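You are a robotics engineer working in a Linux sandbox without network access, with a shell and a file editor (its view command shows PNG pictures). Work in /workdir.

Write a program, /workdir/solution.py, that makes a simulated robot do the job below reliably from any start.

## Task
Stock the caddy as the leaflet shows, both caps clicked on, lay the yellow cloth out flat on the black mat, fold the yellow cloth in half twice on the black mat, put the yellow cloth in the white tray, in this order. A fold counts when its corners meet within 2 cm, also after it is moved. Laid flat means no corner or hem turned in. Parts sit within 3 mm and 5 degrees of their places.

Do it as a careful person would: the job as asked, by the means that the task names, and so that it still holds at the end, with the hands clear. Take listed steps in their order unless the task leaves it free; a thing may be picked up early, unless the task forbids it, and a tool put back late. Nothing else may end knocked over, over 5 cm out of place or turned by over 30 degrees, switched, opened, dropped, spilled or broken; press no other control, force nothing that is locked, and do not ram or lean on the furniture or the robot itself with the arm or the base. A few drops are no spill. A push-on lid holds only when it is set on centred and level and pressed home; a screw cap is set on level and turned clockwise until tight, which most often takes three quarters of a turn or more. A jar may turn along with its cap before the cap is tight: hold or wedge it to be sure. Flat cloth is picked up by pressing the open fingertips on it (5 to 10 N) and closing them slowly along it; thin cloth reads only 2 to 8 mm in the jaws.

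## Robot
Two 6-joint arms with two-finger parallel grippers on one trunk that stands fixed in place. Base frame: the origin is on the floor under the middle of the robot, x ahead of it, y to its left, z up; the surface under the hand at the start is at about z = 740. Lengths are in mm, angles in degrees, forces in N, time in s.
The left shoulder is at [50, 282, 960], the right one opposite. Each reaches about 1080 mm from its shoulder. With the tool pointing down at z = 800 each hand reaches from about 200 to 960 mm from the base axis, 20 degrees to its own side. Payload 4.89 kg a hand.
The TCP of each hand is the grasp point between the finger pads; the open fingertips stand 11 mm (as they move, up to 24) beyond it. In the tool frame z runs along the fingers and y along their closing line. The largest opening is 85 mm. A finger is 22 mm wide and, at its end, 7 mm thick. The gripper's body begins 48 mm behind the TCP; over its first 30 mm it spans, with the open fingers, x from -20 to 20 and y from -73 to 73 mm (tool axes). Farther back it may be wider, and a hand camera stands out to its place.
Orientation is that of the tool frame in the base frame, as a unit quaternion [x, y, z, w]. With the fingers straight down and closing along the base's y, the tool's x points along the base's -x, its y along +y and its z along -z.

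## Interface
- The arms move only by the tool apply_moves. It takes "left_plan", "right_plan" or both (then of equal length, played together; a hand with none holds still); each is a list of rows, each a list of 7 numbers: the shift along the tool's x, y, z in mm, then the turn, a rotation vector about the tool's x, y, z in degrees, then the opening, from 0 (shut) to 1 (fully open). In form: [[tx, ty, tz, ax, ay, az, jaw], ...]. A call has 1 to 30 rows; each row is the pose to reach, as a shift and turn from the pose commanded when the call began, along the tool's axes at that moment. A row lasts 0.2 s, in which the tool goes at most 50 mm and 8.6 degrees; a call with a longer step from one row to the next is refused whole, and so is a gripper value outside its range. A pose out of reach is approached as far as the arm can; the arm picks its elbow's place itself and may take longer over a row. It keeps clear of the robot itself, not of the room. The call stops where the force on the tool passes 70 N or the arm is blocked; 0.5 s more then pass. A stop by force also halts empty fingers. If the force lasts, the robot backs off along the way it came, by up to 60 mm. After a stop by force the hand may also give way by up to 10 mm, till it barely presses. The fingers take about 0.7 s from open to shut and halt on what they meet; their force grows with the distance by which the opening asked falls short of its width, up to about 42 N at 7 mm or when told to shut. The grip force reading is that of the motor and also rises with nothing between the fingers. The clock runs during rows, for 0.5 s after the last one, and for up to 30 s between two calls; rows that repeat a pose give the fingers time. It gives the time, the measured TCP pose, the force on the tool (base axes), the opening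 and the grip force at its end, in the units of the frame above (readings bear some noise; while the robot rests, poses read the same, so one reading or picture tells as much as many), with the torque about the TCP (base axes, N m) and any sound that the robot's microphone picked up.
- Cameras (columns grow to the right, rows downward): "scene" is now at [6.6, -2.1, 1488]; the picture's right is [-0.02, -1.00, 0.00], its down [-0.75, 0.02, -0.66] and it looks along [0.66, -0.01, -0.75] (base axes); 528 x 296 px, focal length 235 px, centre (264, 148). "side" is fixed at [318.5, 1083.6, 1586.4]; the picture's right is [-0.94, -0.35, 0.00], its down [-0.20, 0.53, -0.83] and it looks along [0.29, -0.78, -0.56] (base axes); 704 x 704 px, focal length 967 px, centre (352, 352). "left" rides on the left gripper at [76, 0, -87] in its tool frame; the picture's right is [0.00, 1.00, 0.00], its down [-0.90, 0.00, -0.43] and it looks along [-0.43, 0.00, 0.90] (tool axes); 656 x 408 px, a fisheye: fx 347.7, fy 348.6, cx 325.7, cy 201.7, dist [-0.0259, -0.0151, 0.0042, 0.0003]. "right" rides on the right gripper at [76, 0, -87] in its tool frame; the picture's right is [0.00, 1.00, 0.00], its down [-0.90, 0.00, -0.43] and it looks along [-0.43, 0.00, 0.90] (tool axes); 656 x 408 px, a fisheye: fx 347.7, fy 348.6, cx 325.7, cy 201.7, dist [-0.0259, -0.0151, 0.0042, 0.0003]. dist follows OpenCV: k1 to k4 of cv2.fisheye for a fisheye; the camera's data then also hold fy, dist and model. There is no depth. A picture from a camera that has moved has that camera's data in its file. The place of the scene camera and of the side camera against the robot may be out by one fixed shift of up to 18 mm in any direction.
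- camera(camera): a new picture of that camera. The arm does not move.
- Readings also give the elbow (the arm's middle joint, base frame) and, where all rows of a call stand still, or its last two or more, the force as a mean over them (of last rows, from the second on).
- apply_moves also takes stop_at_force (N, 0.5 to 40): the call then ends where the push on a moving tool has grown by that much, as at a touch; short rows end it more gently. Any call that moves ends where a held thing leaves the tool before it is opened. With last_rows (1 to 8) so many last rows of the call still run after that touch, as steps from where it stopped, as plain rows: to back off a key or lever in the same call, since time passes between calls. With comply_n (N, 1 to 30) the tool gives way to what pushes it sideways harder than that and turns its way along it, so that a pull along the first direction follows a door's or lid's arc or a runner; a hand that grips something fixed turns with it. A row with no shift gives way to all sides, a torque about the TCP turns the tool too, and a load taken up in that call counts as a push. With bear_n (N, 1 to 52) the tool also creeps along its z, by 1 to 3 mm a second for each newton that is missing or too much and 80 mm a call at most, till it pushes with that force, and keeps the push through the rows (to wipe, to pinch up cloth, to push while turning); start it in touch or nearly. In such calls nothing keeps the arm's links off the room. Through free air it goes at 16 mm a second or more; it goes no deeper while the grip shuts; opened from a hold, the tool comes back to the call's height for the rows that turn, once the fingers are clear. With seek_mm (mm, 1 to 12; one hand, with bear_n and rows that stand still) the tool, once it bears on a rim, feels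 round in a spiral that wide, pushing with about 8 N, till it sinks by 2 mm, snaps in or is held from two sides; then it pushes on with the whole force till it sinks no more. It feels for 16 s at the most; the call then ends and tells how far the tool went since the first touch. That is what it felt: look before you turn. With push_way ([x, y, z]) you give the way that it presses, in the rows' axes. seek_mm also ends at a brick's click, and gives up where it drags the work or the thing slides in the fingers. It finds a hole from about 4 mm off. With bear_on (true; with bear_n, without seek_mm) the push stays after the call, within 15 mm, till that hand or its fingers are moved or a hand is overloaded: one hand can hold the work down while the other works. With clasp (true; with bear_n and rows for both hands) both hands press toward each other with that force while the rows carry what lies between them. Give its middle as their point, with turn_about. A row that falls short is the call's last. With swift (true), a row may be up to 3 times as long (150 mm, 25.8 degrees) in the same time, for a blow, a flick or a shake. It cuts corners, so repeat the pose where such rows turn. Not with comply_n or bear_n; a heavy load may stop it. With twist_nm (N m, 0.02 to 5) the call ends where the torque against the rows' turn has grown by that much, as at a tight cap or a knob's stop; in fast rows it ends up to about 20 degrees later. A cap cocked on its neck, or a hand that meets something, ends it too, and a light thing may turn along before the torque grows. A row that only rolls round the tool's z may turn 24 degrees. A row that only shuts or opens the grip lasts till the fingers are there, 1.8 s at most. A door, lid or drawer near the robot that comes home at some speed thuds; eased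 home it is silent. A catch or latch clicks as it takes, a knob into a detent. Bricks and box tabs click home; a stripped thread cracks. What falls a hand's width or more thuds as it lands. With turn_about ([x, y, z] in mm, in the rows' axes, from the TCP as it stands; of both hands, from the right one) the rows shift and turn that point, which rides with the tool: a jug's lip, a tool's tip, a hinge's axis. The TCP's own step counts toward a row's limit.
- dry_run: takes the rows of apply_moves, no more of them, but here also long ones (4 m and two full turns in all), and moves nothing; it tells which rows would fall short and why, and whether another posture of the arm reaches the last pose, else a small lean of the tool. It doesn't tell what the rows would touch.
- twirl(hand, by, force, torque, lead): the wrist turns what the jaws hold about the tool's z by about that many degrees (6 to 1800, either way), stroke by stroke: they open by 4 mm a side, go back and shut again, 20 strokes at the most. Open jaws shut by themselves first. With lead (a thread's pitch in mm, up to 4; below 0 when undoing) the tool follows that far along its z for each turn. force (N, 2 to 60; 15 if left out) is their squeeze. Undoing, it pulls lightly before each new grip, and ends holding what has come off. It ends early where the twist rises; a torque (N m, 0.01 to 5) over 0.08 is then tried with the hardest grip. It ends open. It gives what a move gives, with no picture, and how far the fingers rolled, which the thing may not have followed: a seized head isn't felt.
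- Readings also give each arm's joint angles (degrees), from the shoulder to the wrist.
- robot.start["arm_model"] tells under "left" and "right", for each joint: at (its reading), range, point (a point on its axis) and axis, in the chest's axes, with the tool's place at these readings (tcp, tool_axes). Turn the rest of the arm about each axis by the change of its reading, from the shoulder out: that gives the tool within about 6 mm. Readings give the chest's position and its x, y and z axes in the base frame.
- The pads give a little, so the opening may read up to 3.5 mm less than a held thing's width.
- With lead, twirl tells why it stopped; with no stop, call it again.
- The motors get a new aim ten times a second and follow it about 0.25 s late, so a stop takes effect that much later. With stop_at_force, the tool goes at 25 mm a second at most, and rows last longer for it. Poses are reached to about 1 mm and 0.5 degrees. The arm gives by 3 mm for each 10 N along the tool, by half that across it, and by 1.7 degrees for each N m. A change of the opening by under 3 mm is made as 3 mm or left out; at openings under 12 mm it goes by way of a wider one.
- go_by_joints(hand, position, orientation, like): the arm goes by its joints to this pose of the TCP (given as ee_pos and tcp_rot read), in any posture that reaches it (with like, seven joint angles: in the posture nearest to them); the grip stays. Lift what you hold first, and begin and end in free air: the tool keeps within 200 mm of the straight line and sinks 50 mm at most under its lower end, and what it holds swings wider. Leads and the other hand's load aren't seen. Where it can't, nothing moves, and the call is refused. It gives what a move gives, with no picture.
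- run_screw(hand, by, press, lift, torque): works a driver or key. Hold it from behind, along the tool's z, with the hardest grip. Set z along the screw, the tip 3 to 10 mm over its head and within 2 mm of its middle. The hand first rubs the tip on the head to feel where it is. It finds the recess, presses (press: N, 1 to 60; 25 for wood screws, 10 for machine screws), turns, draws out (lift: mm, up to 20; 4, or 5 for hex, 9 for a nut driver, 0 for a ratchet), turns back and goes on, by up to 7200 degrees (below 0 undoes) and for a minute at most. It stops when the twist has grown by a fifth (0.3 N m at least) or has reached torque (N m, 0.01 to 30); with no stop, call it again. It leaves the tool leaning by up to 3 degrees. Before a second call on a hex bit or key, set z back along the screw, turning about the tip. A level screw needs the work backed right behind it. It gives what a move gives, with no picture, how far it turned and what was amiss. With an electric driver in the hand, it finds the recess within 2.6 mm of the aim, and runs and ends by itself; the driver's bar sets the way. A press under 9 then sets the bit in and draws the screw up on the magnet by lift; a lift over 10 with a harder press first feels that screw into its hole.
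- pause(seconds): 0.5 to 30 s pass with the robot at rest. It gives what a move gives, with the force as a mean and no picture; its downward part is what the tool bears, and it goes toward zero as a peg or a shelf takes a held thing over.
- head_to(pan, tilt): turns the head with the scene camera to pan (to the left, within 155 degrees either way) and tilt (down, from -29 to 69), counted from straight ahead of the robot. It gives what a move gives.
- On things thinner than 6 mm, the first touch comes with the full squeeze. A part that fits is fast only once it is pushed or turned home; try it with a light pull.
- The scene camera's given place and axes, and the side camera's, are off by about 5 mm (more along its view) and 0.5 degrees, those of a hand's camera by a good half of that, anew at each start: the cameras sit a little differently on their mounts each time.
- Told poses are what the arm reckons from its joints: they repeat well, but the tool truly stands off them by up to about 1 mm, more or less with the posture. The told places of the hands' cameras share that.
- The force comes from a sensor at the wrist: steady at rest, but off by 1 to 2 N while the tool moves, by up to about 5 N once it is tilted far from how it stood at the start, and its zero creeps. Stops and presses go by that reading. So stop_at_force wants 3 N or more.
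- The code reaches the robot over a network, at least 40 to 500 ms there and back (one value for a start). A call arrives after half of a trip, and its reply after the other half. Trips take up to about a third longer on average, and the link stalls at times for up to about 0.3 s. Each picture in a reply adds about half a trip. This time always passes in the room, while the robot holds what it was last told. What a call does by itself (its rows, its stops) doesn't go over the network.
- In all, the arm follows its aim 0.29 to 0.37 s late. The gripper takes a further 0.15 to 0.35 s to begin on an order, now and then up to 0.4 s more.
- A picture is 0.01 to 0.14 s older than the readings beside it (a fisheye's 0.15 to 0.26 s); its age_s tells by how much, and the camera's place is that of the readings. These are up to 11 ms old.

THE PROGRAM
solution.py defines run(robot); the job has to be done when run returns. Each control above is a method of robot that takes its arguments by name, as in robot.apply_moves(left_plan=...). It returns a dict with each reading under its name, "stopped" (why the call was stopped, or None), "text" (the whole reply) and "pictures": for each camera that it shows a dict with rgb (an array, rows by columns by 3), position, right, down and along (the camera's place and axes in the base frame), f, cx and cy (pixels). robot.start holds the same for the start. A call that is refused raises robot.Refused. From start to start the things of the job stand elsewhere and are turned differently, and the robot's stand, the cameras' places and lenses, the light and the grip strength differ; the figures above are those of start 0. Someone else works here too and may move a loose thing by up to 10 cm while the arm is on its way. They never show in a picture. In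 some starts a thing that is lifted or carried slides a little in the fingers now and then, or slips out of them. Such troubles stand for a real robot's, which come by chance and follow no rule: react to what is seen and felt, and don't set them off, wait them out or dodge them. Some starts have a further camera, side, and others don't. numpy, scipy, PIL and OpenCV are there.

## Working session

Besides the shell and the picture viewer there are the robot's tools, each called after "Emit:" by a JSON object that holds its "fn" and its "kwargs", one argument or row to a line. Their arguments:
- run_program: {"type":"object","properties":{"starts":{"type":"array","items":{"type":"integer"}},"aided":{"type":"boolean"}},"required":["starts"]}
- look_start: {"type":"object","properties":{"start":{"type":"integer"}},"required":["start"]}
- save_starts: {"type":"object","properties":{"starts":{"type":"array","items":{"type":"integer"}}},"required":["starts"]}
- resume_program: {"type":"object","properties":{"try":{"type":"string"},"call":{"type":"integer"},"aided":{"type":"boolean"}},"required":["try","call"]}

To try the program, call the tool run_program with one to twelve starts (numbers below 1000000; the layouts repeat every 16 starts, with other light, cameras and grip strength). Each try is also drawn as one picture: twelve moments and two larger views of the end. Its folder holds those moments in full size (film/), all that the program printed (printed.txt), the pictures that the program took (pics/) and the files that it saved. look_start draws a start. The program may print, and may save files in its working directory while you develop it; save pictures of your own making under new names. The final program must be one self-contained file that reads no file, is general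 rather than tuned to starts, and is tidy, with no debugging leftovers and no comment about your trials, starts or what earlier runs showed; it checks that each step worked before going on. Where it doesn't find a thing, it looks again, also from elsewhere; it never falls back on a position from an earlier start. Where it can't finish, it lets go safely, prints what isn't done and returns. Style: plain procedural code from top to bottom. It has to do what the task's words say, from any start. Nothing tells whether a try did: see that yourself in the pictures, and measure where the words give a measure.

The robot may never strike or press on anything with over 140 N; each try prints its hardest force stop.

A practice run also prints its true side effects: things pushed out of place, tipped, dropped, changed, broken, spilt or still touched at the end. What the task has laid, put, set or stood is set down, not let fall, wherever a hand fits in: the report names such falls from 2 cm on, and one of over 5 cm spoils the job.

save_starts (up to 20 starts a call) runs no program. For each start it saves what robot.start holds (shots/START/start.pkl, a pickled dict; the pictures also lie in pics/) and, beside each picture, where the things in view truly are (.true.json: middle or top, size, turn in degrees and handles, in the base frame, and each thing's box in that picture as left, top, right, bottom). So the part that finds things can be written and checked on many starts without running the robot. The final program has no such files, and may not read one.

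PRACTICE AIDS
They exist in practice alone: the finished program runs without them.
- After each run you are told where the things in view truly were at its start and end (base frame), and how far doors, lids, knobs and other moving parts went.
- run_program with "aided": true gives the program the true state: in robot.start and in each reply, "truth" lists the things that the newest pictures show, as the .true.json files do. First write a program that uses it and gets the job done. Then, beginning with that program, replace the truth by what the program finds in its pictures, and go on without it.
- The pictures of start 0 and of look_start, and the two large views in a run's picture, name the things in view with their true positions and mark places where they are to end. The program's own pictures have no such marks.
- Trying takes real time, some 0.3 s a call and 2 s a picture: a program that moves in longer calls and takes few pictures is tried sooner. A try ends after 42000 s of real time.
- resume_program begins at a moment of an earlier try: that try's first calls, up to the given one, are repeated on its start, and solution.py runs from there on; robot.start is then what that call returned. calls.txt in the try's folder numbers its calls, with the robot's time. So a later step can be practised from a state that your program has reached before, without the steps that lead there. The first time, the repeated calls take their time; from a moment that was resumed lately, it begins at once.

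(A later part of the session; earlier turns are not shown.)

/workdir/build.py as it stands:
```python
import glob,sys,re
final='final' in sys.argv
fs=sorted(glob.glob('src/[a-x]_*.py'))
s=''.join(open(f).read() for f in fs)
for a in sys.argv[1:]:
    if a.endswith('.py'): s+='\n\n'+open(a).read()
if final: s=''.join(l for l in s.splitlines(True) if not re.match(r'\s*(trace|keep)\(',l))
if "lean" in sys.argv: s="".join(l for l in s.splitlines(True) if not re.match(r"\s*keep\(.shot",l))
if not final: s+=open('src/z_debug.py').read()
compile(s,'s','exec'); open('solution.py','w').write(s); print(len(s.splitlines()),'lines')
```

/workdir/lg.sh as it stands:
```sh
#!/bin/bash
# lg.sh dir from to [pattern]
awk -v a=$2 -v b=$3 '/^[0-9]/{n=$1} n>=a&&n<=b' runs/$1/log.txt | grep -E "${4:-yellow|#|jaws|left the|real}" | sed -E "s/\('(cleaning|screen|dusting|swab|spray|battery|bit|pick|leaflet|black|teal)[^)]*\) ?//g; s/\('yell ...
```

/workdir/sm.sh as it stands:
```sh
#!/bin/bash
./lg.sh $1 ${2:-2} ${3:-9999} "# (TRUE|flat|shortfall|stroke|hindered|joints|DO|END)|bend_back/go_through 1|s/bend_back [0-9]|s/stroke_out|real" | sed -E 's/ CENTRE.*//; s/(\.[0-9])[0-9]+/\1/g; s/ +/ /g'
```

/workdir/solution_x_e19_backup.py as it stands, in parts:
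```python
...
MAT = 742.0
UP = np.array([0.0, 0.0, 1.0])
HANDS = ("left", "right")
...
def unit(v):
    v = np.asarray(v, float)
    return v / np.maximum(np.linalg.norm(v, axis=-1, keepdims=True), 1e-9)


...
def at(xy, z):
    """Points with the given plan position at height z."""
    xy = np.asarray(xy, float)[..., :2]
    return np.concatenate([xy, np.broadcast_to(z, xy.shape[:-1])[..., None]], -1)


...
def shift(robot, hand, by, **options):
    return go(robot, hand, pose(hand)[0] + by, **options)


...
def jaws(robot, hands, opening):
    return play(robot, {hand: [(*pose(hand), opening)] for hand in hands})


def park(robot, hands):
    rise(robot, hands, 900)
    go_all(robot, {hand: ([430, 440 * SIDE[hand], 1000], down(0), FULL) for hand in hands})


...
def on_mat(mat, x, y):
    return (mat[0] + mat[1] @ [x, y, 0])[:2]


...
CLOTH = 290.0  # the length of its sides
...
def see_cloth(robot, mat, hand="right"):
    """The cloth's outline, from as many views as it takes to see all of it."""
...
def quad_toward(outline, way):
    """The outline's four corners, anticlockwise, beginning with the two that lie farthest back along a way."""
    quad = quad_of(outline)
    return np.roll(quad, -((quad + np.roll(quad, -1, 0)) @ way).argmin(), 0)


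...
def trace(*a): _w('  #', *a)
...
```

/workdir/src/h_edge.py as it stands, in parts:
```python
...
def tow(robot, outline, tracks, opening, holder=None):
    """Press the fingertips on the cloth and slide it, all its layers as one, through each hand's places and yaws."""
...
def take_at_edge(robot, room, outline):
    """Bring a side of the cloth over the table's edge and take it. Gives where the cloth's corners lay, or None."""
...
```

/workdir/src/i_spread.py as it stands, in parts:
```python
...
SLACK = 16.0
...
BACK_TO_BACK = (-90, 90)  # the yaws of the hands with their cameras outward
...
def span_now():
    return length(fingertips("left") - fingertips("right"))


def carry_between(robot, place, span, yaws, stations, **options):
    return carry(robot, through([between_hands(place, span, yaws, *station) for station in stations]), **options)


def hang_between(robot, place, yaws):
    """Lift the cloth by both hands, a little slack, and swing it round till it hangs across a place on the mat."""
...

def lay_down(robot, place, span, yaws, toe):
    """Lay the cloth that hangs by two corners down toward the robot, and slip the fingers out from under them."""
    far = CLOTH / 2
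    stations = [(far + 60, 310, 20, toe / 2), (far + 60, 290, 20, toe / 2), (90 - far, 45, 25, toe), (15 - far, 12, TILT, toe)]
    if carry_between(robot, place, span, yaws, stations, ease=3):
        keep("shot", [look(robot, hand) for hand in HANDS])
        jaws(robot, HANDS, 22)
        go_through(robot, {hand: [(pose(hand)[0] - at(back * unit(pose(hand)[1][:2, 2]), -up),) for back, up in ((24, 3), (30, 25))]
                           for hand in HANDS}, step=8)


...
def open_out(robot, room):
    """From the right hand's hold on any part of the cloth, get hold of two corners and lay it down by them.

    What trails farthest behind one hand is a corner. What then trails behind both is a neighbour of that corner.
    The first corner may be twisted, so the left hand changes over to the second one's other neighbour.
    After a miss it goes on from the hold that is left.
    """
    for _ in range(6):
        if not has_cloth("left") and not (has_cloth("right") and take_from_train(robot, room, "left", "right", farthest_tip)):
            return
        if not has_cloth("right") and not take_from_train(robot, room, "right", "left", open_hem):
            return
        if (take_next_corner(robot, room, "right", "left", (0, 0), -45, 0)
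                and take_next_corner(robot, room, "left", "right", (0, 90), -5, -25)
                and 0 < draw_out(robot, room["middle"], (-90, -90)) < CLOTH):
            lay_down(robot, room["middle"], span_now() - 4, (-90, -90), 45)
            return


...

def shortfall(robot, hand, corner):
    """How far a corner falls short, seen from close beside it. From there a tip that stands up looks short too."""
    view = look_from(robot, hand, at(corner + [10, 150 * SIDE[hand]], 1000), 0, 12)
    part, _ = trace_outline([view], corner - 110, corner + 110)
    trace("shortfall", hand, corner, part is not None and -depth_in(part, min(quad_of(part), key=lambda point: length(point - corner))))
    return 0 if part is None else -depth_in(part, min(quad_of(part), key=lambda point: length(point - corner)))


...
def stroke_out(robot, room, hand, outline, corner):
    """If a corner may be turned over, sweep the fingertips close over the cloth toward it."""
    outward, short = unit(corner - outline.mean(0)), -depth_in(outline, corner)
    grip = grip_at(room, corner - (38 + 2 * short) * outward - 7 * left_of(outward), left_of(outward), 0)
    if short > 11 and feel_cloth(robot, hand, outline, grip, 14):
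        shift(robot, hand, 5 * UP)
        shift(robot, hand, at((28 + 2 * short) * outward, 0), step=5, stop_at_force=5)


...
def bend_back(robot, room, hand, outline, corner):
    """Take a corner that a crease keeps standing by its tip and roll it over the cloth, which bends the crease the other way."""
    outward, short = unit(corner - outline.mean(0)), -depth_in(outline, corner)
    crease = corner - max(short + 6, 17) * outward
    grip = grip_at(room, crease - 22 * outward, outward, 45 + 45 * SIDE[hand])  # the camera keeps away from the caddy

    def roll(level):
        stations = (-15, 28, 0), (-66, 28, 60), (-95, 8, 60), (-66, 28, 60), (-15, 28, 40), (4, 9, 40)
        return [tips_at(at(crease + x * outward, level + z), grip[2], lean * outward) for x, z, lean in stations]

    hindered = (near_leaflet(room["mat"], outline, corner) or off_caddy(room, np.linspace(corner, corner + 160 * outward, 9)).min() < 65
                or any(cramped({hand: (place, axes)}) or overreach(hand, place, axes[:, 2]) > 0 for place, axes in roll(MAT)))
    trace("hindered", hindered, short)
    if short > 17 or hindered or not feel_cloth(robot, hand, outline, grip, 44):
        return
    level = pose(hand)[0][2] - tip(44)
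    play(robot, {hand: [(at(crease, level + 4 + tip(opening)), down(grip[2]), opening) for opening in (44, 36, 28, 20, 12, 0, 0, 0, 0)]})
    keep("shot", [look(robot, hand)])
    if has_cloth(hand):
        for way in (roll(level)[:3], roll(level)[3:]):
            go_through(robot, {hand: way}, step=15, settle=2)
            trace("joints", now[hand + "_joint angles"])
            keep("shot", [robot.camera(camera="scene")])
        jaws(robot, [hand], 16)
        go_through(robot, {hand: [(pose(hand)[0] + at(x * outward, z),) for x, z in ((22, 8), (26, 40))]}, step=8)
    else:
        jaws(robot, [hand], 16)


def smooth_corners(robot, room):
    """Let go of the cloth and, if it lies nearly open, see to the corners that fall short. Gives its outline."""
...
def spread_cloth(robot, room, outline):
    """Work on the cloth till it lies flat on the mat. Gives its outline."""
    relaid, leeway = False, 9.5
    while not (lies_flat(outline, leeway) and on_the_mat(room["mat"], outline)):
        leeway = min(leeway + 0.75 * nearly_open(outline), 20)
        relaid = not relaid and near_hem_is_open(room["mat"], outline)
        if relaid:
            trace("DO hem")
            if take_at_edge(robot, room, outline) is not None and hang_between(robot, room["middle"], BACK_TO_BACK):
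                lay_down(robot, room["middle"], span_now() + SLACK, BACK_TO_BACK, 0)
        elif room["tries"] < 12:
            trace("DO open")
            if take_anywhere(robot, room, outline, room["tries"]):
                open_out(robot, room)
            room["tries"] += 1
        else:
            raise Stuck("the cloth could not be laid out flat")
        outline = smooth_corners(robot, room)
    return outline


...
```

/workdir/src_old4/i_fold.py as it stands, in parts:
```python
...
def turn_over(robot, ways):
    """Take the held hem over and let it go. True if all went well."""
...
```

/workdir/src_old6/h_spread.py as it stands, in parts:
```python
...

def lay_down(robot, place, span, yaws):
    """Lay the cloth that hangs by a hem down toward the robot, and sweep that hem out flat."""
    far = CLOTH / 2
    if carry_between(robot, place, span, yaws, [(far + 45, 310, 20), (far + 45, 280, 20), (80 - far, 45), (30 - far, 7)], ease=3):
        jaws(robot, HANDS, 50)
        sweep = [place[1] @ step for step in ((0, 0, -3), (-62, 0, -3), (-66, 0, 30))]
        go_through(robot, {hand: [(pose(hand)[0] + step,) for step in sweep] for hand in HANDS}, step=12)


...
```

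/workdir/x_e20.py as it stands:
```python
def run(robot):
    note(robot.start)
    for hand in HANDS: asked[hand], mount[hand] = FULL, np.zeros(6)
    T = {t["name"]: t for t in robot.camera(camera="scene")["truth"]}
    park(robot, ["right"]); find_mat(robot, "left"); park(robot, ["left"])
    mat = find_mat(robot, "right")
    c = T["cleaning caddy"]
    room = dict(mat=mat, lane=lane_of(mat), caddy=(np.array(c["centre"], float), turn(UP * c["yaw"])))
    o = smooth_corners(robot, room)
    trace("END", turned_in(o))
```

Emit:
{"fn": "resume_program", "kwargs": {
  "try": "127_start311",
  "call": 420,
  "aided": true
}}

```text
start 311: the program ran to its end; ended at 1194 s after 117 calls; force stops 0; side effects: none; picture: runs/167_start311/film.png
truly, at the start (base frame, mm): cleaning caddy middle [762.0, 356.0, 756.0], turned -176.0 degrees; screen spray middle [602.0, 297.0, 792.0], turned -162.0 degrees; dusting brush middle [596.0, 376.0, 787.0], turned -50.0 degrees; swab tube middle [529.0, 302.0, 773.0], turned -17.0 degrees; spray cap middle [476.0, 247.0, 754.0], turned -140.0 degrees; swab tube top middle [539.0, 361.0, 750.0], turned 76.0 degrees; yellow cloth middle [883.0, -337.0, 763.0], its own corners [[873.0, -345.0, 741.0], [982.0, -318.0, 742.0], [879.0, -392.0, 774.0], [778.0, -367.0, 741.0]], 23% lying open; black mat top [697.0, -37.0, 742.0], turned -90.0 degrees; white tray top [626.0, -402.0, 744.0], turned -90.0 degrees; white tray middle [626.0, -402.0, 752.0], turned -90.0 degrees
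truly, at the end (base frame, mm): cleaning caddy middle [763.0, 356.0, 756.0], turned -176.0 degrees; screen spray middle [810.0, 359.0, 797.0], turned -121.0 degrees; dusting brush middle [761.0, 355.0, 793.0], turned -50.0 degrees; swab tube middle [716.0, 352.0, 779.0], turned -17.0 degrees; spray cap middle [810.0, 359.0, 840.0], turned -133.0 degrees; swab tube top middle [716.0, 352.0, 813.0], turned 78.0 degrees; yellow cloth middle [634.0, -93.0, 743.0], its own corners [[777.0, -245.0, 743.0], [782.0, 50.0, 748.0], [488.0, 58.0, 743.0], [484.0, -233.0, 748.0]], 100% lying open; black mat top [697.0, -37.0, 742.0], turned -90.0 degrees; white tray top [626.0, -402.0, 744.0], turned -90.0 degrees; leaflet middle [1052.0, 12.0, 873.0], turned -90.0 degrees
truly, parts that move: teal kit box right front ear turns from 90 (shut) to 0 (open) degrees: -0 at the start, -0 to -0 on the way, -0 at the end; teal kit box inner wall turns from 90 (shut) to 0 (open) degrees: -0 at the start, -0 to -0 on the way, -0 at the end; teal kit box wall top turns from 90 (shut) to 0 (open) degrees: -0 at the start, -0 to -0 on the way, -0 at the end; teal kit box left front ear turns from 90 (shut) to 0 (open) degrees: -0 at the start, -0 to -0 on the way, -0 at the end
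```

Emit:
{"fn": "resume_program", "kwargs": {
  "try": "157_start1035",
  "call": 495,
  "aided": true
}}

```text
start 1035: the program ran to its end; ended at 1360 s after 77 calls; force stops 0; side effects: none; picture: runs/168_start1035/film.png
truly, at the start (base frame, mm): cleaning caddy middle [624.0, 347.0, 758.0], turned -39.0 degrees; screen spray middle [757.0, 410.0, 792.0], turned 102.0 degrees; dusting brush middle [837.0, 482.0, 787.0], turned 87.0 degrees; swab tube middle [496.0, 387.0, 773.0], turned -35.0 degrees; spray cap middle [579.0, 457.0, 754.0], turned 111.0 degrees; swab tube top middle [524.0, 451.0, 750.0], turned 31.0 degrees; yellow cloth middle [916.0, -341.0, 761.0], its own corners [[905.0, -341.0, 741.0], [1033.0, -357.0, 742.0], [865.0, -395.0, 768.0], [814.0, -316.0, 741.0]], 22% lying open; black mat top [692.0, 84.0, 742.0], turned -90.0 degrees; white tray top [624.0, -281.0, 744.0], turned -90.0 degrees; white tray middle [624.0, -281.0, 752.0], turned -90.0 degrees; bit packet middle [695.0, -461.0, 748.0], turned -4.0 degrees; battery packet middle [575.0, -462.0, 748.0], turned 3.0 degrees; pick tin middle [790.0, -460.0, 748.0], turned -90.0 degrees; teal kit box inner wall middle [671.0, -585.0, 741.0], turned to -0.0 degrees (shut 90.0, open 0.0); teal kit box wall top middle [671.0, -614.0, 741.0], turned to -0.0 degrees (shut 90.0, open 0.0)
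truly, at the end (base frame, mm): cleaning caddy middle [624.0, 347.0, 758.0], turned -39.0 degrees; screen spray middle [588.0, 378.0, 798.0], turned 103.0 degrees; dusting brush middle [626.0, 347.0, 794.0], turned 87.0 degrees; swab tube middle [662.0, 318.0, 781.0], turned -36.0 degrees; spray cap middle [588.0, 379.0, 841.0], turned -58.0 degrees; swab tube top middle [662.0, 319.0, 815.0], turned -174.0 degrees; yellow cloth middle [622.0, 20.0, 744.0], its own corners [[771.0, -127.0, 743.0], [481.0, -125.0, 743.0], [471.0, 165.0, 746.0], [767.0, 169.0, 746.0]], 100% lying open; black mat top [692.0, 84.0, 742.0], turned -90.0 degrees; white tray top [624.0, -281.0, 744.0], turned -90.0 degrees; battery packet middle [575.0, -462.0, 748.0], turned 3.0 degrees; teal kit box right front ear middle [544.0, -644.0, 741.0], turned to -0.0 degrees (shut 90.0, open 0.0); white tray middle [624.0, -281.0, 752.0], turned -90.0 degrees; bit packet middle [695.0, -461.0, 748.0], turned -4.0 degrees; teal kit box inner wall middle [671.0, -585.0, 741.0], turned to -0.0 degrees (shut 90.0, open 0.0); teal kit box wall top middle [671.0, -614.0, 741.0], turned to -0.0 degrees (shut 90.0, open 0.0); teal kit box front wall middle [672.0, -643.0, 741.0], turned to -0.0 degrees (shut 90.0, open 0.0)
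truly, parts that move: teal kit box inner wall turns from 90 (shut) to 0 (open) degrees: -0 at the start, -0 to -0 on the way, -0 at the end; teal kit box wall top turns from 90 (shut) to 0 (open) degrees: -0 at the start, -0 to -0 on the way, -0 at the end; teal kit box right front ear turns from 90 (shut) to 0 (open) degrees: -0 at the start, -0 to -0 on the way, -0 at the end; teal kit box front wall turns from 90 (shut) to 0 (open) degrees: -0 at the start, -0 to -0 on the way, -0 at the end; teal kit box left front ear turns from 90 (shut) to 0 (open) degrees: -0 at the start, -0 to -0 on the way, -0 at the end
```

```bash
cd /workdir && ./sm.sh 167_start311; ./sm.sh 168_start1035
```

```text
 # TRUE [[780,-244,743],[763,34,759],[487,55,745],[493,-222,762]] 0.9 762.0
 # flat? 1.0 [287.1 294.7 292.8 287.9] 2.8 [ 3.4 5.6 14.5 1.6]
 # shortfall left [489.2 56.2] 2.0
 # shortfall right [ 494.9 -231.6 ] 11.6
 # stroke stroke_out 1 [ 494.9 -231.6 ]
 # TRUE [[780,-244,743],[763,34,759],[487,55,745],[493,-222,762]] 0.9 762.0
 # flat? 1.0 [286.8 295.2 292.6 287.9] 3.9 [ 3.4 6.1 14.8 1.6]
 # shortfall right [ 495.5 -231.4] 12.0
 # stroke draw_nearer 1 [ 495.5 -231.4]
 # TRUE [[780,-244,743],[763,34,759],[487,55,745],[493,-222,762]] 0.9 762.0
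 # flat? 1.0 [287.4 295.0 292.3 287.7] 2.6 [ 2.6 6.3 14.8 1.8]
 # shortfall right [ 495.3 -231.4 ] 12.0
 # stroke bend_back 1 [ 495.3 -231.4 ]
 # hindered False 2.6
54 smooth_corners/bend_back 9 t1069 18s r [506,-219,769] F[-1,0,0] w2.1 g25 
56 bend_back/go_through 14 t1073 11s r [560,-167,764] F[-2,0,2] w1.6 g27 
 # joints [-4,56,0,135,239,48,59]
58 bend_back/go_through 10 t1076 10s r [492,-233,767] F[-1,0,-1] w1.6 g26 
 # joints [-10,38,0,149,213,57,42]
 # TRUE [[774,-247,743],[763,31,759],[487,56,744],[482,-234,748]] 0.9 759.0
 # flat? 1.0 [294.6 295.7 291.6 293.8] 1.4 [ 4.2 4.7 15.8 1.8]
 # shortfall right [ 775.6 -248.4] 2.2
 # shortfall left [781.2 47.2] 19.9
 # stroke stroke_out 3 [781.2 47.2]
 # TRUE [[774,-247,743],[772,39,760],[487,56,744],[482,-234,748]] 0.9 760.0
 # flat? 1.0 [294.6 295.5 292.5 294.6] 1.3 [5.1 3.9 9.1 1.7]
 # shortfall left [782.0 47.3] 14.1
 # stroke draw_nearer 3 [782.0 47.3]
 # TRUE [[774,-247,743],[772,39,760],[487,56,744],[482,-234,748]] 0.9 760.0
 # flat? 1.0 [294.3 295.5 292.3 294. ] 1.2 [4.3 4.0 9.0 2.1]
 # shortfall left [781.3 47.1] 14.4
 # stroke bend_back 3 [781.3 47.1]
 # hindered False 9.0
103 smooth_corners/bend_back 9 t1168 7s l [768,35,769] F[0,0,0] w1.6 g25 
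105 bend_back/go_through 14 t1172 13s l [715,-15,764] F[0,0,7] w1.6 g26 
 # joints [10,72,0,36,64,45,125]
107 bend_back/go_through 10 t1175 9s l [783,48,768] F[0,-1,0] w1.6 g26 
 # joints [8,70,0,34,77,59,133]
 # TRUE [[777,-245,743],[782,50,748],[488,58,743],[484,-233,748]] 1.0 751.0
 # flat? 1.0 [294.6 296.4 296.0 294.2] 1.2 [4.5 3.8 4.1 2.0]
 # flat? 1.0 [294.6 296.4 296.0 294.2] 1.2 [4.5 3.8 4.1 2.0]
 # END 4.5
real time 274.2
 # TRUE [[771,-127,743],[487,-118,752],[471,165,746],[767,169,746]] 1.0 752.0
 # flat? 1.0 [294.2 296.4 292.8 295.4] 2.0 [1.4 8.8 3.1 1.8]
 # shortfall left [472.4 165.8] 0.1
 # shortfall right [ 476.8 -128.3] 14.2
 # stroke stroke_out 1 [ 476.8 -128.3]
 # TRUE [[771,-127,743],[487,-118,752],[471,165,746],[767,169,746]] 1.0 752.0
 # flat? 1.0 [294.2 296.1 292.6 295.4] 2.0 [1.7 8.7 3.3 1.9]
 # shortfall right [ 477.1 -128.3] 14.1
 # stroke draw_nearer 1 [ 477.1 -128.3]
 # TRUE [[771,-127,743],[487,-118,752],[471,165,746],[767,169,746]] 1.0 752.0
 # flat? 1.0 [294.6 296.4 292. 295.6] 2.0 [2.2 8.9 2.6 1.5 ]
 # shortfall right [ 476.9 -128.3] 14.1
 # stroke bend_back 1 [ 476.9 -128.3]
 # hindered False 8.9
57 smooth_corners/bend_back 9 t1323 7s r [488,-116,769] F[0,-1,1] w1.5 g22 
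59 bend_back/go_through 14 t1327 10s r [540,-63,763] F[-3,1,1] w1.5 g21 
 # joints [11,56,0,129,240,61,71]
61 bend_back/go_through 10 t1331 8s r [475,-129,769] F[-3,1,0] w1.5 g22 
 # joints [8,39,0,144,217,67,59]
 # TRUE [[771,-127,743],[481,-125,743],[471,165,746],[767,169,746]] 1.0 750.0
 # flat? 1.0 [295.7 294.8 293.0 296.3] 2.5 [1.7 6.9 2.9 2.3]
 # shortfall right [ 773.0 -124.8] 0.6
 # shortfall left [768.5 168.1] 3.4
 # flat? 1.0 [295.7 294.8 293.0 296.3] 2.5 [1.7 6.9 2.9 2.3]
 # END 6.9
real time 158.1
```

```bash
cd /workdir && for d in runs/11[56]_start* runs/127_start* runs/156_start*; do awk -v d=$d '/^[0-9]/{n=$1} /# flat\?/{f=substr($0,11,90)} /# DO/{ if (h) {print "     ->", f, $3; h=0}; if ($3=="hem") {print d, n, f; h=1}}' $d/log.txt; done | sed -E 's/([0-9]{1,3})\.[0-9]+([] ])/\1\2/2g; s/ +/ /g'
```

```text
runs/115_start247 425 1.01 [289 295 292 289] [3 0 2 1] [ 0 9 1 19 ]
 -> 1.02 [295 293 293 291] [1 3. 1 1] [ 8 1 20 0] open
runs/115_start247 667 1.01 [292 290 290 291] [1 1 2 1] [ 3 4 11 4]
 -> 1.01 [294 291 291 290] [2 0 2 0] [ 2 5 11 2] open
runs/127_start311 256 1.01 [289 292 292 293] 1 [ 1 -0 2 14]
 -> 1.02 [292 293 295 289] 1 [-0 2 15 2] open
runs/127_start316 364 1.00 [292 271 294 300] 4 [ 7 -1 3 4]
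 -> 1.02 [290 292 295 294] 1 [ 2 -1 4 4] fold1
runs/156_start402 358 1.00 [297 281 290 297] 3 [ 9 5 14 5]
 -> 1.02 [296 288 296 292] 1 [ 8 4 16 2] open
```

```bash
cd /workdir && python3 - <<'EOF'
p='src/i_spread.py'; s=open(p).read()
s=s.replace('''def lay_down(robot, place, span, yaws, toe):''','''def lay_down(robot, place, span, yaws):''')
s=s.replace('''    far = CLOTH / 2
    stations = [(far + 60''','''    far, toe = CLOTH / 2, 45
    stations = [(far + 60''')
s=s.replace("span_now() - 4, (-90, -90), 45)","span_now() - 4, (-90, -90))")
s=s.replace('''def shortfall(''','''def turn_over(robot, room, outline):
    """Take the cloth by its near hem and lay it down away from the robot. What was tucked under then lies on top."""
    far = CLOTH / 2
    stations = [(-far - 65, 310), (-far - 65, 290), (far - 95, 45, -15), (far - 20, 11, -15)]
    if (take_at_edge(robot, room, outline) is not None and hang_between(robot, room["middle"], BACK_TO_BACK)
            and carry_between(robot, room["middle"], span_now() + SLACK, BACK_TO_BACK, stations, ease=3, settle=1)):
        jaws(robot, HANDS, 45)


def shortfall(''')
s=s.replace('''            if take_at_edge(robot, room, outline) is not None and hang_between(robot, room["middle"], BACK_TO_BACK):
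                lay_down(robot, room["middle"], span_now() + SLACK, BACK_TO_BACK, 0)
''','''            turn_over(robot, room, outline)
''').replace("relaid","turned")
open(p,'w').write(s)
s=open('x_e20.py').read()
s=s.replace('''    o = smooth_corners(robot, room)
''','''    room.update(middle=(at(on_mat(mat, np.clip(620 - mat[0][0], -60, 45), room["lane"][0] + 20), MAT), mat[1]), tries=99)
    o = smooth_corners(robot, room)
    try: o = spread_cloth(robot, room, o)
    except Stuck: trace("END stuck")
''')
open('x_e22.py','w').write(s)
EOF
python3 build.py x_e22.py
```

```text
1939 lines
```

Emit:
{"fn": "resume_program", "kwargs": {
  "try": "156_start402",
  "call": 334,
  "aided": true
}}

```text
start 402: the program ran to its end; ended at 975 s after 60 calls; force stops 0; side effects: none; picture: runs/169_start402/film.png
truly, at the start (base frame, mm): cleaning caddy middle [677.0, 258.0, 758.0], turned 86.0 degrees; screen spray middle [513.0, 321.0, 792.0], turned 173.0 degrees; dusting brush middle [488.0, 430.0, 787.0], turned -172.0 degrees; swab tube middle [534.0, 393.0, 773.0], turned 75.0 degrees; spray cap middle [438.0, 427.0, 754.0], turned 144.0 degrees; swab tube top middle [859.0, 337.0, 750.0], turned -33.0 degrees; yellow cloth middle [823.0, -295.0, 760.0], its own corners [[805.0, -305.0, 741.0], [910.0, -273.0, 742.0], [814.0, -351.0, 761.0], [718.0, -346.0, 741.0]], 20% lying open; black mat top [618.0, -2.0, 742.0], turned -94.0 degrees; white tray top [523.0, -361.0, 744.0], turned -94.0 degrees; white tray middle [523.0, -361.0, 752.0], turned -94.0 degrees; pick tin middle [676.0, -552.0, 748.0], turned -94.0 degrees; bit packet middle [581.0, -545.0, 748.0], turned -8.0 degrees; battery packet middle [461.0, -537.0,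 748.0], turned -1.0 degrees; teal kit box inner wall middle [547.0, -667.0, 741.0], turned to -0.0 degrees (shut 90.0, open 0.0)
truly, at the end (base frame, mm): cleaning caddy middle [677.0, 258.0, 758.0], turned 86.0 degrees; screen spray middle [674.0, 213.0, 800.0], turned 173.0 degrees; dusting brush middle [677.0, 260.0, 794.0], turned 117.0 degrees; swab tube middle [681.0, 304.0, 780.0], turned 75.0 degrees; spray cap middle [674.0, 214.0, 843.0], turned 145.0 degrees; swab tube top middle [681.0, 305.0, 813.0], turned -32.0 degrees; yellow cloth middle [614.0, -55.0, 744.0], its own corners [[475.0, 101.0, 743.0], [765.0, 75.0, 743.0], [750.0, -215.0, 743.0], [470.0, -176.0, 754.0]], 98% lying open; black mat top [618.0, -2.0, 742.0], turned -94.0 degrees; white tray top [523.0, -361.0, 744.0], turned -94.0 degrees; battery packet middle [461.0, -537.0, 748.0], turned -1.0 degrees; white tray middle [523.0, -361.0, 752.0], turned -94.0 degrees; bit packet middle [581.0, -545.0, 748.0], turned -8.0 degrees; teal kit box inner wall middle [547.0, -667.0, 741.0], turned to -0.0 degrees (shut 90.0, open 0.0); pick tin middle [676.0, -552.0, 748.0], turned -94.0 degrees; teal kit box right front ear middle [416.0, -717.0, 741.0], turned to -0.0 degrees (shut 90.0, open 0.0); teal kit box wall top middle [545.0, -696.0, 741.0], turned to -0.0 degrees (shut 90.0, open 0.0)
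truly, parts that move: teal kit box inner wall turns from 90 (shut) to 0 (open) degrees: -0 at the start, -0 to -0 on the way, -0 at the end; teal kit box right front ear turns from 90 (shut) to 0 (open) degrees: -0 at the start, -0 to -0 on the way, -0 at the end; teal kit box wall top turns from 90 (shut) to 0 (open) degrees: -0 at the start, -0 to -0 on the way, -0 at the end; teal kit box left front ear turns from 90 (shut) to 0 (open) degrees: -0 at the start, -0 to -0 on the way, -0 at the end; teal kit box front wall turns from 90 (shut) to 0 (open) degrees: -0 at the start, -0 to -0 on the way, -0 at the end
```

```bash
cd /workdir && ./sm.sh 169_start402
```

```text
 # TRUE [[475,101,743],[765,75,743],[750,-215,743],[470,-176,754]] 0.9 754.0
 # flat? 1.0 [297.2 295.1 291.5 288.7] 1.8 [10.8 5.1 10.2 1.4]
 # shortfall left [480.2 101.7] 3.6
 # shortfall right [ 457.0 -186.0] 15.6
 # stroke stroke_out 1 [ 457.0 -186.0]
 # TRUE [[475,101,743],[765,75,743],[750,-215,743],[470,-176,754]] 0.9 754.0
 # flat? 1.0 [297.1 295.1 291.3 288.7] 1.6 [10.8 5.7 10.7 1.4]
 # shortfall right [ 457.1 -186.1 ] 15.6
 # stroke draw_nearer 1 [ 457.1 -186.1 ]
 # TRUE [[475,101,743],[765,75,743],[750,-215,743],[470,-176,754]] 0.9 754.0
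 # flat? 1.0 [296.8 295.0 291.3 288.9] 1.6 [10.7 5.0 11.0 0.8]
 # shortfall right [ 457.2 -185.9] 15.1
 # stroke bend_back 1 [ 457.2 -185.9]
 # hindered True 10.7
 # TRUE [[475,101,743],[765,75,743],[750,-215,743],[470,-176,754]] 0.9 754.0
 # flat? 1.0 [296.8 295.3 291.0 288.5] 1.6 [10.8 4.9 10.7 1.5]
 # shortfall right [ 752.4 -216.8] 3.5
 # shortfall left [770.5 77.9] 4.7
 # flat? 1.0 [296.8 295.3 291.0 288.5] 1.6 [10.8 4.9 10.7 1.5]
 # END stuck
 # flat? 1.0 [296.8 295.3 291.0 288.5] 1.6 [10.8 4.9 10.7 1.5]
 # END 10.8
real time 99.4
```

```bash
cd /workdir && sed -i 's/stations = (-15, 28, 0), (-66, 28, 60), (-95, 8, 60), (-66, 28, 60), (-15, 28, 40), (4, 9, 40)/stations = (-15, 28, 0), (-66, 28, 50), (-95, 8, 60), (-66, 28, 50), (-15, 28, 30), (4, 9, 30)/' src/i_spread.py && python3 build.py x_e22.py
```

```text
1939 lines
```

Emit:
{"fn": "resume_program", "kwargs": {
  "try": "156_start402",
  "call": 334,
  "aided": true
}}

```text
start 402: the program ran to its end; ended at 1155 s after 147 calls; force stops 0; side effects: none; picture: runs/170_start402/film.png
truly, at the start (base frame, mm): cleaning caddy middle [677.0, 258.0, 758.0], turned 86.0 degrees; screen spray middle [513.0, 321.0, 792.0], turned 173.0 degrees; dusting brush middle [488.0, 430.0, 787.0], turned -172.0 degrees; swab tube middle [534.0, 393.0, 773.0], turned 75.0 degrees; spray cap middle [438.0, 427.0, 754.0], turned 144.0 degrees; swab tube top middle [859.0, 337.0, 750.0], turned -33.0 degrees; yellow cloth middle [823.0, -295.0, 760.0], its own corners [[805.0, -305.0, 741.0], [910.0, -273.0, 742.0], [814.0, -351.0, 761.0], [718.0, -346.0, 741.0]], 20% lying open; black mat top [618.0, -2.0, 742.0], turned -94.0 degrees; white tray top [523.0, -361.0, 744.0], turned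 -94.0 degrees; white tray middle [523.0, -361.0, 752.0], turned -94.0 degrees; pick tin middle [676.0, -552.0, 748.0], turned -94.0 degrees; bit packet middle [581.0, -545.0, 748.0], turned -8.0 degrees; battery packet middle [461.0, -537.0, 748.0], turned -1.0 degrees; teal kit box inner wall middle [547.0, -667.0, 741.0], turned to -0.0 degrees (shut 90.0, open 0.0)
truly, at the end (base frame, mm): cleaning caddy middle [677.0, 258.0, 758.0], turned 86.0 degrees; screen spray middle [674.0, 213.0, 800.0], turned 173.0 degrees; dusting brush middle [677.0, 260.0, 794.0], turned 117.0 degrees; swab tube middle [681.0, 304.0, 780.0], turned 75.0 degrees; spray cap middle [674.0, 214.0, 843.0], turned 145.0 degrees; swab tube top middle [681.0, 305.0, 813.0], turned -32.0 degrees; yellow cloth middle [577.0, -9.0, 744.0], its own corners [[733.0, 131.0, 748.0], [455.0, 131.0, 763.0], [422.0, -150.0, 743.0], [715.0, -162.0, 743.0]], 99% lying open; black mat top [618.0, -2.0, 742.0], turned -94.0 degrees; white tray top [523.0, -361.0, 744.0], turned -94.0 degrees; battery packet middle [461.0, -537.0, 748.0], turned -1.0 degrees; white tray middle [523.0, -361.0, 752.0], turned -94.0 degrees; bit packet middle [581.0, -545.0, 748.0], turned -8.0 degrees; teal kit box inner wall middle [547.0, -667.0, 741.0], turned to -0.0 degrees (shut 90.0, open 0.0); pick tin middle [676.0, -552.0, 748.0], turned -94.0 degrees; teal kit box right front ear middle [416.0, -717.0, 741.0], turned to -0.0 degrees (shut 90.0, open 0.0); teal kit box wall top middle [545.0, -696.0, 741.0], turned to -0.0 degrees (shut 90.0, open 0.0)
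truly, parts that move: teal kit box inner wall turns from 90 (shut) to 0 (open) degrees: -0 at the start, -0 to -0 on the way, -0 at the end; teal kit box right front ear turns from 90 (shut) to 0 (open) degrees: -0 at the start, -0 to -0 on the way, -0 at the end; teal kit box wall top turns from 90 (shut) to 0 (open) degrees: -0 at the start, -0 to -0 on the way, -0 at the end; teal kit box front wall turns from 90 (shut) to 0 (open) degrees: -0 at the start, -0 to -0 on the way, -0 at the end; teal kit box left front ear turns from 90 (shut) to 0 (open) degrees: -0 at the start, -0 to -0 on the way, -0 at the end
```

```bash
cd /workdir && ./sm.sh 170_start402 | uniq | grep -v "joints"
```

```text
 # TRUE [[475,101,743],[765,75,743],[750,-215,743],[470,-176,754]] 0.9 754.0
 # flat? 1.0 [297.4 295.3 291.9 288.6] 1.7 [10.9 4.7 10.6 1.3]
 # shortfall left [480.3 101.7] 4.5
 # shortfall right [ 457.0 -185.9] 14.5
 # stroke stroke_out 1 [ 457.0 -185.9]
 # TRUE [[475,101,743],[765,75,743],[750,-215,743],[470,-176,754]] 0.9 754.0
 # flat? 1.0 [297.0 294.8 291.0 289.2] 1.5 [11.5 4.7 10.3 1.7]
 # shortfall right [ 457.0 -186.1] 15.0
 # stroke draw_nearer 1 [ 457.0 -186.1]
 # TRUE [[475,101,743],[765,75,743],[750,-215,743],[470,-176,754]] 0.9 754.0
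 # flat? 1.0 [297.0 295.0 291.0 289.0] 1.5 [10.9 5.3 11.1 0.8]
 # shortfall right [ 456.9 -186.0] 14.6
 # stroke bend_back 1 [ 456.9 -186.0]
 # hindered False 10.9
55 smooth_corners/bend_back 9 t968 8s r [469,-175,770] F[1,0,0] w1.7 g40 
57 bend_back/go_through 13 t972 10s r [527,-128,763] F[0,0,4] w1.7 g40 
59 bend_back/go_through 10 t976 8s r [458,-185,771] F[0,1,2] w1.7 g40 
 # TRUE [[475,101,743],[765,75,743],[750,-215,743],[460,-187,750]] 0.9 753.0
 # flat? 1.0 [296.9 294.8 293.5 291.2] 1.2 [ 4.3 5.0 11.0 2.0]
 # shortfall right [ 752.8 -216.0] 3.3
 # shortfall left [770.4 78.2] 3.7
 # flat? 1.0 [296.9 294.8 293.5 291.2] 1.2 [ 4.3 5.0 11.0 2.0]
 # DO hem
 # TRUE [[366,107,730],[655,79,743],[637,-210,743],[347,-179,744]] 0.9 754.0
 # TRUE [[775,83,748],[494,85,763],[461,-196,743],[754,-206,743]] 1.0 763.0
 # flat? 1.0 [295.1 291.7 294.7 295.2] 2.6 [ 4.0 1.9 0.4 18.7]
 # shortfall left [480.3 98.8] 18.4
 # stroke stroke_out 0 [480.3 98.8]
 # TRUE [[733,131,748],[455,131,763],[422,-150,743],[715,-162,743]] 0.9 763.0
 # flat? 1.0 [295.5 294.9 293.3 293.9] 2.7 [ 3.6 2.7 1.0 18.0]
 # shortfall left [440.6 143.6] 17.2
 # stroke draw_nearer 0 [440.6 143.6]
 # TRUE [[733,131,748],[455,131,763],[422,-150,743],[715,-162,743]] 0.9 763.0
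 # flat? 1.0 [295.2 294.7 292.9 294.2] 2.8 [ 3.5 2.4 1.1 17.6]
 # shortfall left [440.7 143.7] 17.6
 # stroke bend_back 0 [440.7 143.7]
 # hindered False 17.6
 # TRUE [[733,131,748],[455,131,763],[422,-150,743],[715,-162,743]] 0.9 763.0
 # flat? 1.0 [295.6 294.8 292.9 294.1 ] 2.9 [ 3.7 2.6 1.0 17.8 ]
 # shortfall right [ 420.8 -149.6] 2.7
 # shortfall right [ 716.3 -161.8] 4.0
 # shortfall left [733.7 132.5] 4.5
 # flat? 1.0 [295.6 294.8 292.9 294.1 ] 2.9 [ 3.7 2.6 1.0 17.8 ]
 # END stuck
 # flat? 1.0 [296.9 294.8 293.5 291.2] 1.2 [ 4.3 5.0 11.0 2.0]
 # END 11.0
real time 322.3
```

```bash
cd /workdir && grep -A12 "stroke stroke_out 0" runs/170_start402/log.txt | cut -c1-130; grep -A10 "stroke stroke_out 3" runs/167_start311/log.txt | cut -c1-130;  grep -A10 "stroke stroke_out 3" runs/164_start311/log.txt | cut -c1-130
```

```text
  # stroke stroke_out 0 [480.31  98.81]
109 hover/go_through 11 t1083 2s l [530.9, 42.4, 816.2] F[0, 0, 0] w13.9 g0  
110 hover/go_through 8 t1086 1s l [530.7, 42.5, 779.1] F[0, 0, 0] w13.9 g0  
111 CAM left stroke_out/feel_cloth
  # still there 1.00 96
112 feel_cloth/press_cloth 9 t1089 4s l [530.8, 42.4, 767.4] F[-1, 1, 5] w13.9 g0  
113 feel_cloth/press_cloth 4 t1091 3s l [530.9, 42.4, 767.4] F[-1, 1, 6] w13.9 g0  
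114 shift/go_through 1 t1092 2s l [530.8, 42.4, 770.5] F[0, 0, 0] w13.9 g0  
115 shift/go_through 14 t1095 6s l [487.1, 91.5, 771.0] F[0, 0, 0] w13.9 g0  
116 rise/go_through 7 t1098 2s l [486.9, 92.4, 899.8] F[0, 0, 0] w13.9 g0  
117 park/go_through 9 t1100 1s l [430.0, 440.0, 998.1] F[0, 0, 0] w85.3 g0  
118 see_cloth/go_through 12 t1104 2s r [513.3, -39.5, 1076.2] F[1, 0, 1] w85.3 g0  
119 CAM right stand_back/see_cloth ('yellow cloth', [[733, 131, 748], [455, 131, 763], [422, -150, 743], [715, -162, 743]], 0.99, 
  # stroke stroke_out 3 [781.27  47.22]
74 hover/go_through 10 t1104 2s l [729.6, -0.1, 816.3] F[0, 0, 0] w14.5 g0  
75 hover/go_through 8 t1107 1s l [730.6, -0.6, 778.8] F[0, 0, 0] w14.5 g0  
76 CAM left stroke_out/feel_cloth
  # still there 1.00 133
77 feel_cloth/press_cloth 9 t1110 4s l [730.8, -0.6, 767.5] F[-2, 1, 7] w14.5 g0  
78 feel_cloth/press_cloth 4 t1112 4s l [730.7, -0.6, 767.5] F[-2, 0, 5] w14.5 g0  
79 shift/go_through 1 t1113 2s l [730.6, -0.5, 770.7] F[0, 0, 0] w14.5 g0  
80 shift/go_through 12 t1116 6s l [774.0, 40.2, 770.6] F[0, -1, 0] w14.5 g0  
81 rise/go_through 7 t1118 3s l [773.8, 40.5, 900.2] F[0, 0, -1] w14.5 g0  
82 park/go_through 12 t1122 2s l [431.0, 439.7, 1001.5] F[0, -1, 0] w85.1 g0  
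  # stroke stroke_out 3 [783.46  44.59]
31 park/go_through 11 t1022 3s r [428.9, -438.1, 999.1] F[0, 0, 0] w84.9 g0  
32 hover/go_through 15 t1026 3s l [735.8, -1.2, 815.2] F[0, 0, 1] w14.5 g0  
33 hover/go_through 8 t1029 2s l [734.7, -2.1, 778.8] F[0, 0, 0] w14.5 g0  
34 CAM left smooth_corners/stroke_out
  # still there 1.00 32
35 stroke_out/press_cloth 9 t1032 5s l [735.2, -2.1, 767.5] F[-1, 0, 6] w14.5 g0  
36 stroke_out/press_cloth 4 t1033 5s l [735.2, -2.1, 767.5] F[-1, 0, 6] w14.5 g0  
37 shift/go_through 1 t1034 3s l [735.0, -2.1, 768.6] F[0, -1, 1] w14.5 g0  
38 shift/go_through 12 t1038 10s l [776.3, 37.5, 769.2] F[0, -1, 0] w14.5 g0  
39 rise/go_through 7 t1040 6s l [776.6, 37.3, 900.1] F[0, 0, -1] w14.5 g0  
```

```bash
cd /workdir && python3 - <<'EOF'
p='src/i_spread.py'; s=open(p).read()
s=s.replace("shift(robot, hand, 5 * UP)","shift(robot, hand, 5.5 * UP)").replace("max(short + 6, 17)","max(short + 3, 17)").replace("if short > 17 or hindered","if short > 22 or hindered")
open(p,'w').write(s)
s=open('x_e22.py').read()
s=s.replace('''    o = smooth_corners(robot, room)
''','''    o = see_cloth(robot, mat); park(robot, ["right"]); c = quad_toward(o, mat[1][:2, 0])[3]; u = unit(c - o.mean(0))
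    tow(robot, o, {"left": [(c - 60 * u, 0), (c - 12 * u, 0)]}, 20)
    o = smooth_corners(robot, room)
''')
open('x_e23.py','w').write(s)
EOF
python3 build.py x_e23.py
```

```text
1941 lines
```

Emit:
{"fn": "resume_program", "kwargs": {
  "try": "156_start402",
  "call": 334,
  "aided": true
}}

```text
start 402: the program ran to its end; ended at 1234 s after 184 calls; force stops 0; side effects: none; picture: runs/171_start402/film.png
truly, at the start (base frame, mm): cleaning caddy middle [677.0, 258.0, 758.0], turned 86.0 degrees; screen spray middle [513.0, 321.0, 792.0], turned 173.0 degrees; dusting brush middle [488.0, 430.0, 787.0], turned -172.0 degrees; swab tube middle [534.0, 393.0, 773.0], turned 75.0 degrees; spray cap middle [438.0, 427.0, 754.0], turned 144.0 degrees; swab tube top middle [859.0, 337.0, 750.0], turned -33.0 degrees; yellow cloth middle [823.0, -295.0, 760.0], its own corners [[805.0, -305.0, 741.0], [910.0, -273.0, 742.0], [814.0, -351.0, 761.0], [718.0, -346.0, 741.0]], 20% lying open; black mat top [618.0, -2.0, 742.0], turned -94.0 degrees; white tray top [523.0, -361.0, 744.0], turned -94.0 degrees; white tray middle [523.0, -361.0, 752.0], turned -94.0 degrees; pick tin middle [676.0, -552.0, 748.0], turned -94.0 degrees; bit packet middle [581.0, -545.0, 748.0], turned -8.0 degrees; battery packet middle [461.0, -537.0, 748.0], turned -1.0 degrees; teal kit box inner wall middle [547.0, -667.0, 741.0], turned to -0.0 degrees (shut 90.0, open 0.0)
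truly, at the end (base frame, mm): cleaning caddy middle [677.0, 258.0, 758.0], turned 86.0 degrees; screen spray middle [674.0, 213.0, 800.0], turned 173.0 degrees; dusting brush middle [677.0, 260.0, 794.0], turned 117.0 degrees; swab tube middle [681.0, 304.0, 780.0], turned 75.0 degrees; spray cap middle [674.0, 214.0, 843.0], turned 145.0 degrees; swab tube top middle [681.0, 305.0, 813.0], turned -32.0 degrees; yellow cloth middle [578.0, -10.0, 744.0], its own corners [[736.0, 126.0, 748.0], [444.0, 148.0, 745.0], [420.0, -148.0, 743.0], [714.0, -167.0, 743.0]], 100% lying open; black mat top [618.0, -2.0, 742.0], turned -94.0 degrees; white tray top [523.0, -361.0, 744.0], turned -94.0 degrees; battery packet middle [461.0, -537.0, 748.0], turned -1.0 degrees; white tray middle [523.0, -361.0, 752.0], turned -94.0 degrees; bit packet middle [581.0, -545.0, 748.0], turned -8.0 degrees; teal kit box inner wall middle [547.0, -667.0, 741.0], turned to -0.0 degrees (shut 90.0, open 0.0); pick tin middle [676.0, -552.0, 748.0], turned -94.0 degrees; teal kit box right front ear middle [416.0, -717.0, 741.0], turned to -0.0 degrees (shut 90.0, open 0.0); teal kit box wall top middle [545.0, -696.0, 741.0], turned to -0.0 degrees (shut 90.0, open 0.0)
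truly, parts that move: teal kit box inner wall turns from 90 (shut) to 0 (open) degrees: -0 at the start, -0 to -0 on the way, -0 at the end; teal kit box right front ear turns from 90 (shut) to 0 (open) degrees: -0 at the start, -0 to -0 on the way, -0 at the end; teal kit box wall top turns from 90 (shut) to 0 (open) degrees: -0 at the start, -0 to -0 on the way, -0 at the end; teal kit box front wall turns from 90 (shut) to 0 (open) degrees: -0 at the start, -0 to -0 on the way, -0 at the end
```

```bash
cd /workdir && ./sm.sh 171_start402 | grep -v "joints\|flat?" | awk '!(/TRUE/ && $0==t) {print} /TRUE/{t=$0}'
```

```text
 # TRUE [[475,101,743],[765,75,743],[750,-215,743],[470,-176,754]] 0.9 754.0
 # TRUE [[507,125,743],[799,104,743],[783,-188,743],[503,-155,754]] 0.9 754.0
 # shortfall left [508.2 125.6] 3.4
 # shortfall right [ 490.0 -167.3] 14.0
 # stroke stroke_out 1 [ 490.0 -167.3]
 # TRUE [[507,125,743],[799,104,743],[783,-188,743],[498,-160,758]] 0.9 758.0
 # shortfall right [ 489.3 -167.1] 14.7
 # stroke draw_nearer 1 [ 489.3 -167.1]
 # shortfall right [ 489.5 -167.2] 15.0
 # stroke bend_back 1 [ 489.5 -167.2]
 # hindered False 10.1
78 smooth_corners/bend_back 9 t1018 6s r [502,-156,770] F[1,0,1] w2.0 g40 
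80 bend_back/go_through 13 t1022 8s r [556,-108,767] F[-1,1,2] w1.7 g40 row 13 (right hand): the arm was blocked (forearm on something o 
 # TRUE [[506,125,743],[798,103,743],[782,-189,743],[491,-166,750]] 1.0 751.0
 # shortfall right [ 784.2 -189.7] 3.3
 # shortfall left [802.9 105.6] 3.6
 # DO hem
 # TRUE [[368,134,728],[656,113,743],[639,-180,743],[347,-154,741]] 0.9 751.0
 # TRUE [[776,85,748],[494,87,763],[463,-195,743],[758,-208,743]] 1.0 763.0
 # shortfall left [480.4 99.6] 19.5
 # stroke stroke_out 0 [480.4 99.6]
 # TRUE [[736,126,748],[455,132,763],[420,-148,743],[714,-167,743]] 1.0 763.0
 # shortfall left [441.7 144.6] 18.9
 # stroke draw_nearer 0 [441.7 144.6]
 # shortfall left [441.1 144.7] 19.0
 # stroke bend_back 0 [441.1 144.7]
 # hindered False 17.2
161 smooth_corners/bend_back 9 t1192 7s l [454,130,768] F[0,0,0] w1.7 g39 
163 bend_back/go_through 13 t1196 10s l [503,74,763] F[-4,-1,5] w1.7 g40 
165 bend_back/go_through 10 t1199 7s l [444,141,771] F[-2,0,1] w1.7 g40 
 # TRUE [[736,126,748],[444,148,745],[420,-148,743],[714,-167,743]] 1.0 749.0
 # shortfall right [ 419.1 -147.4] 2.6
 # shortfall right [ 715.5 -167.8] 3.6
 # shortfall left [736.4 126.2] 3.9
 # END 3.5
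real time 394.1
```

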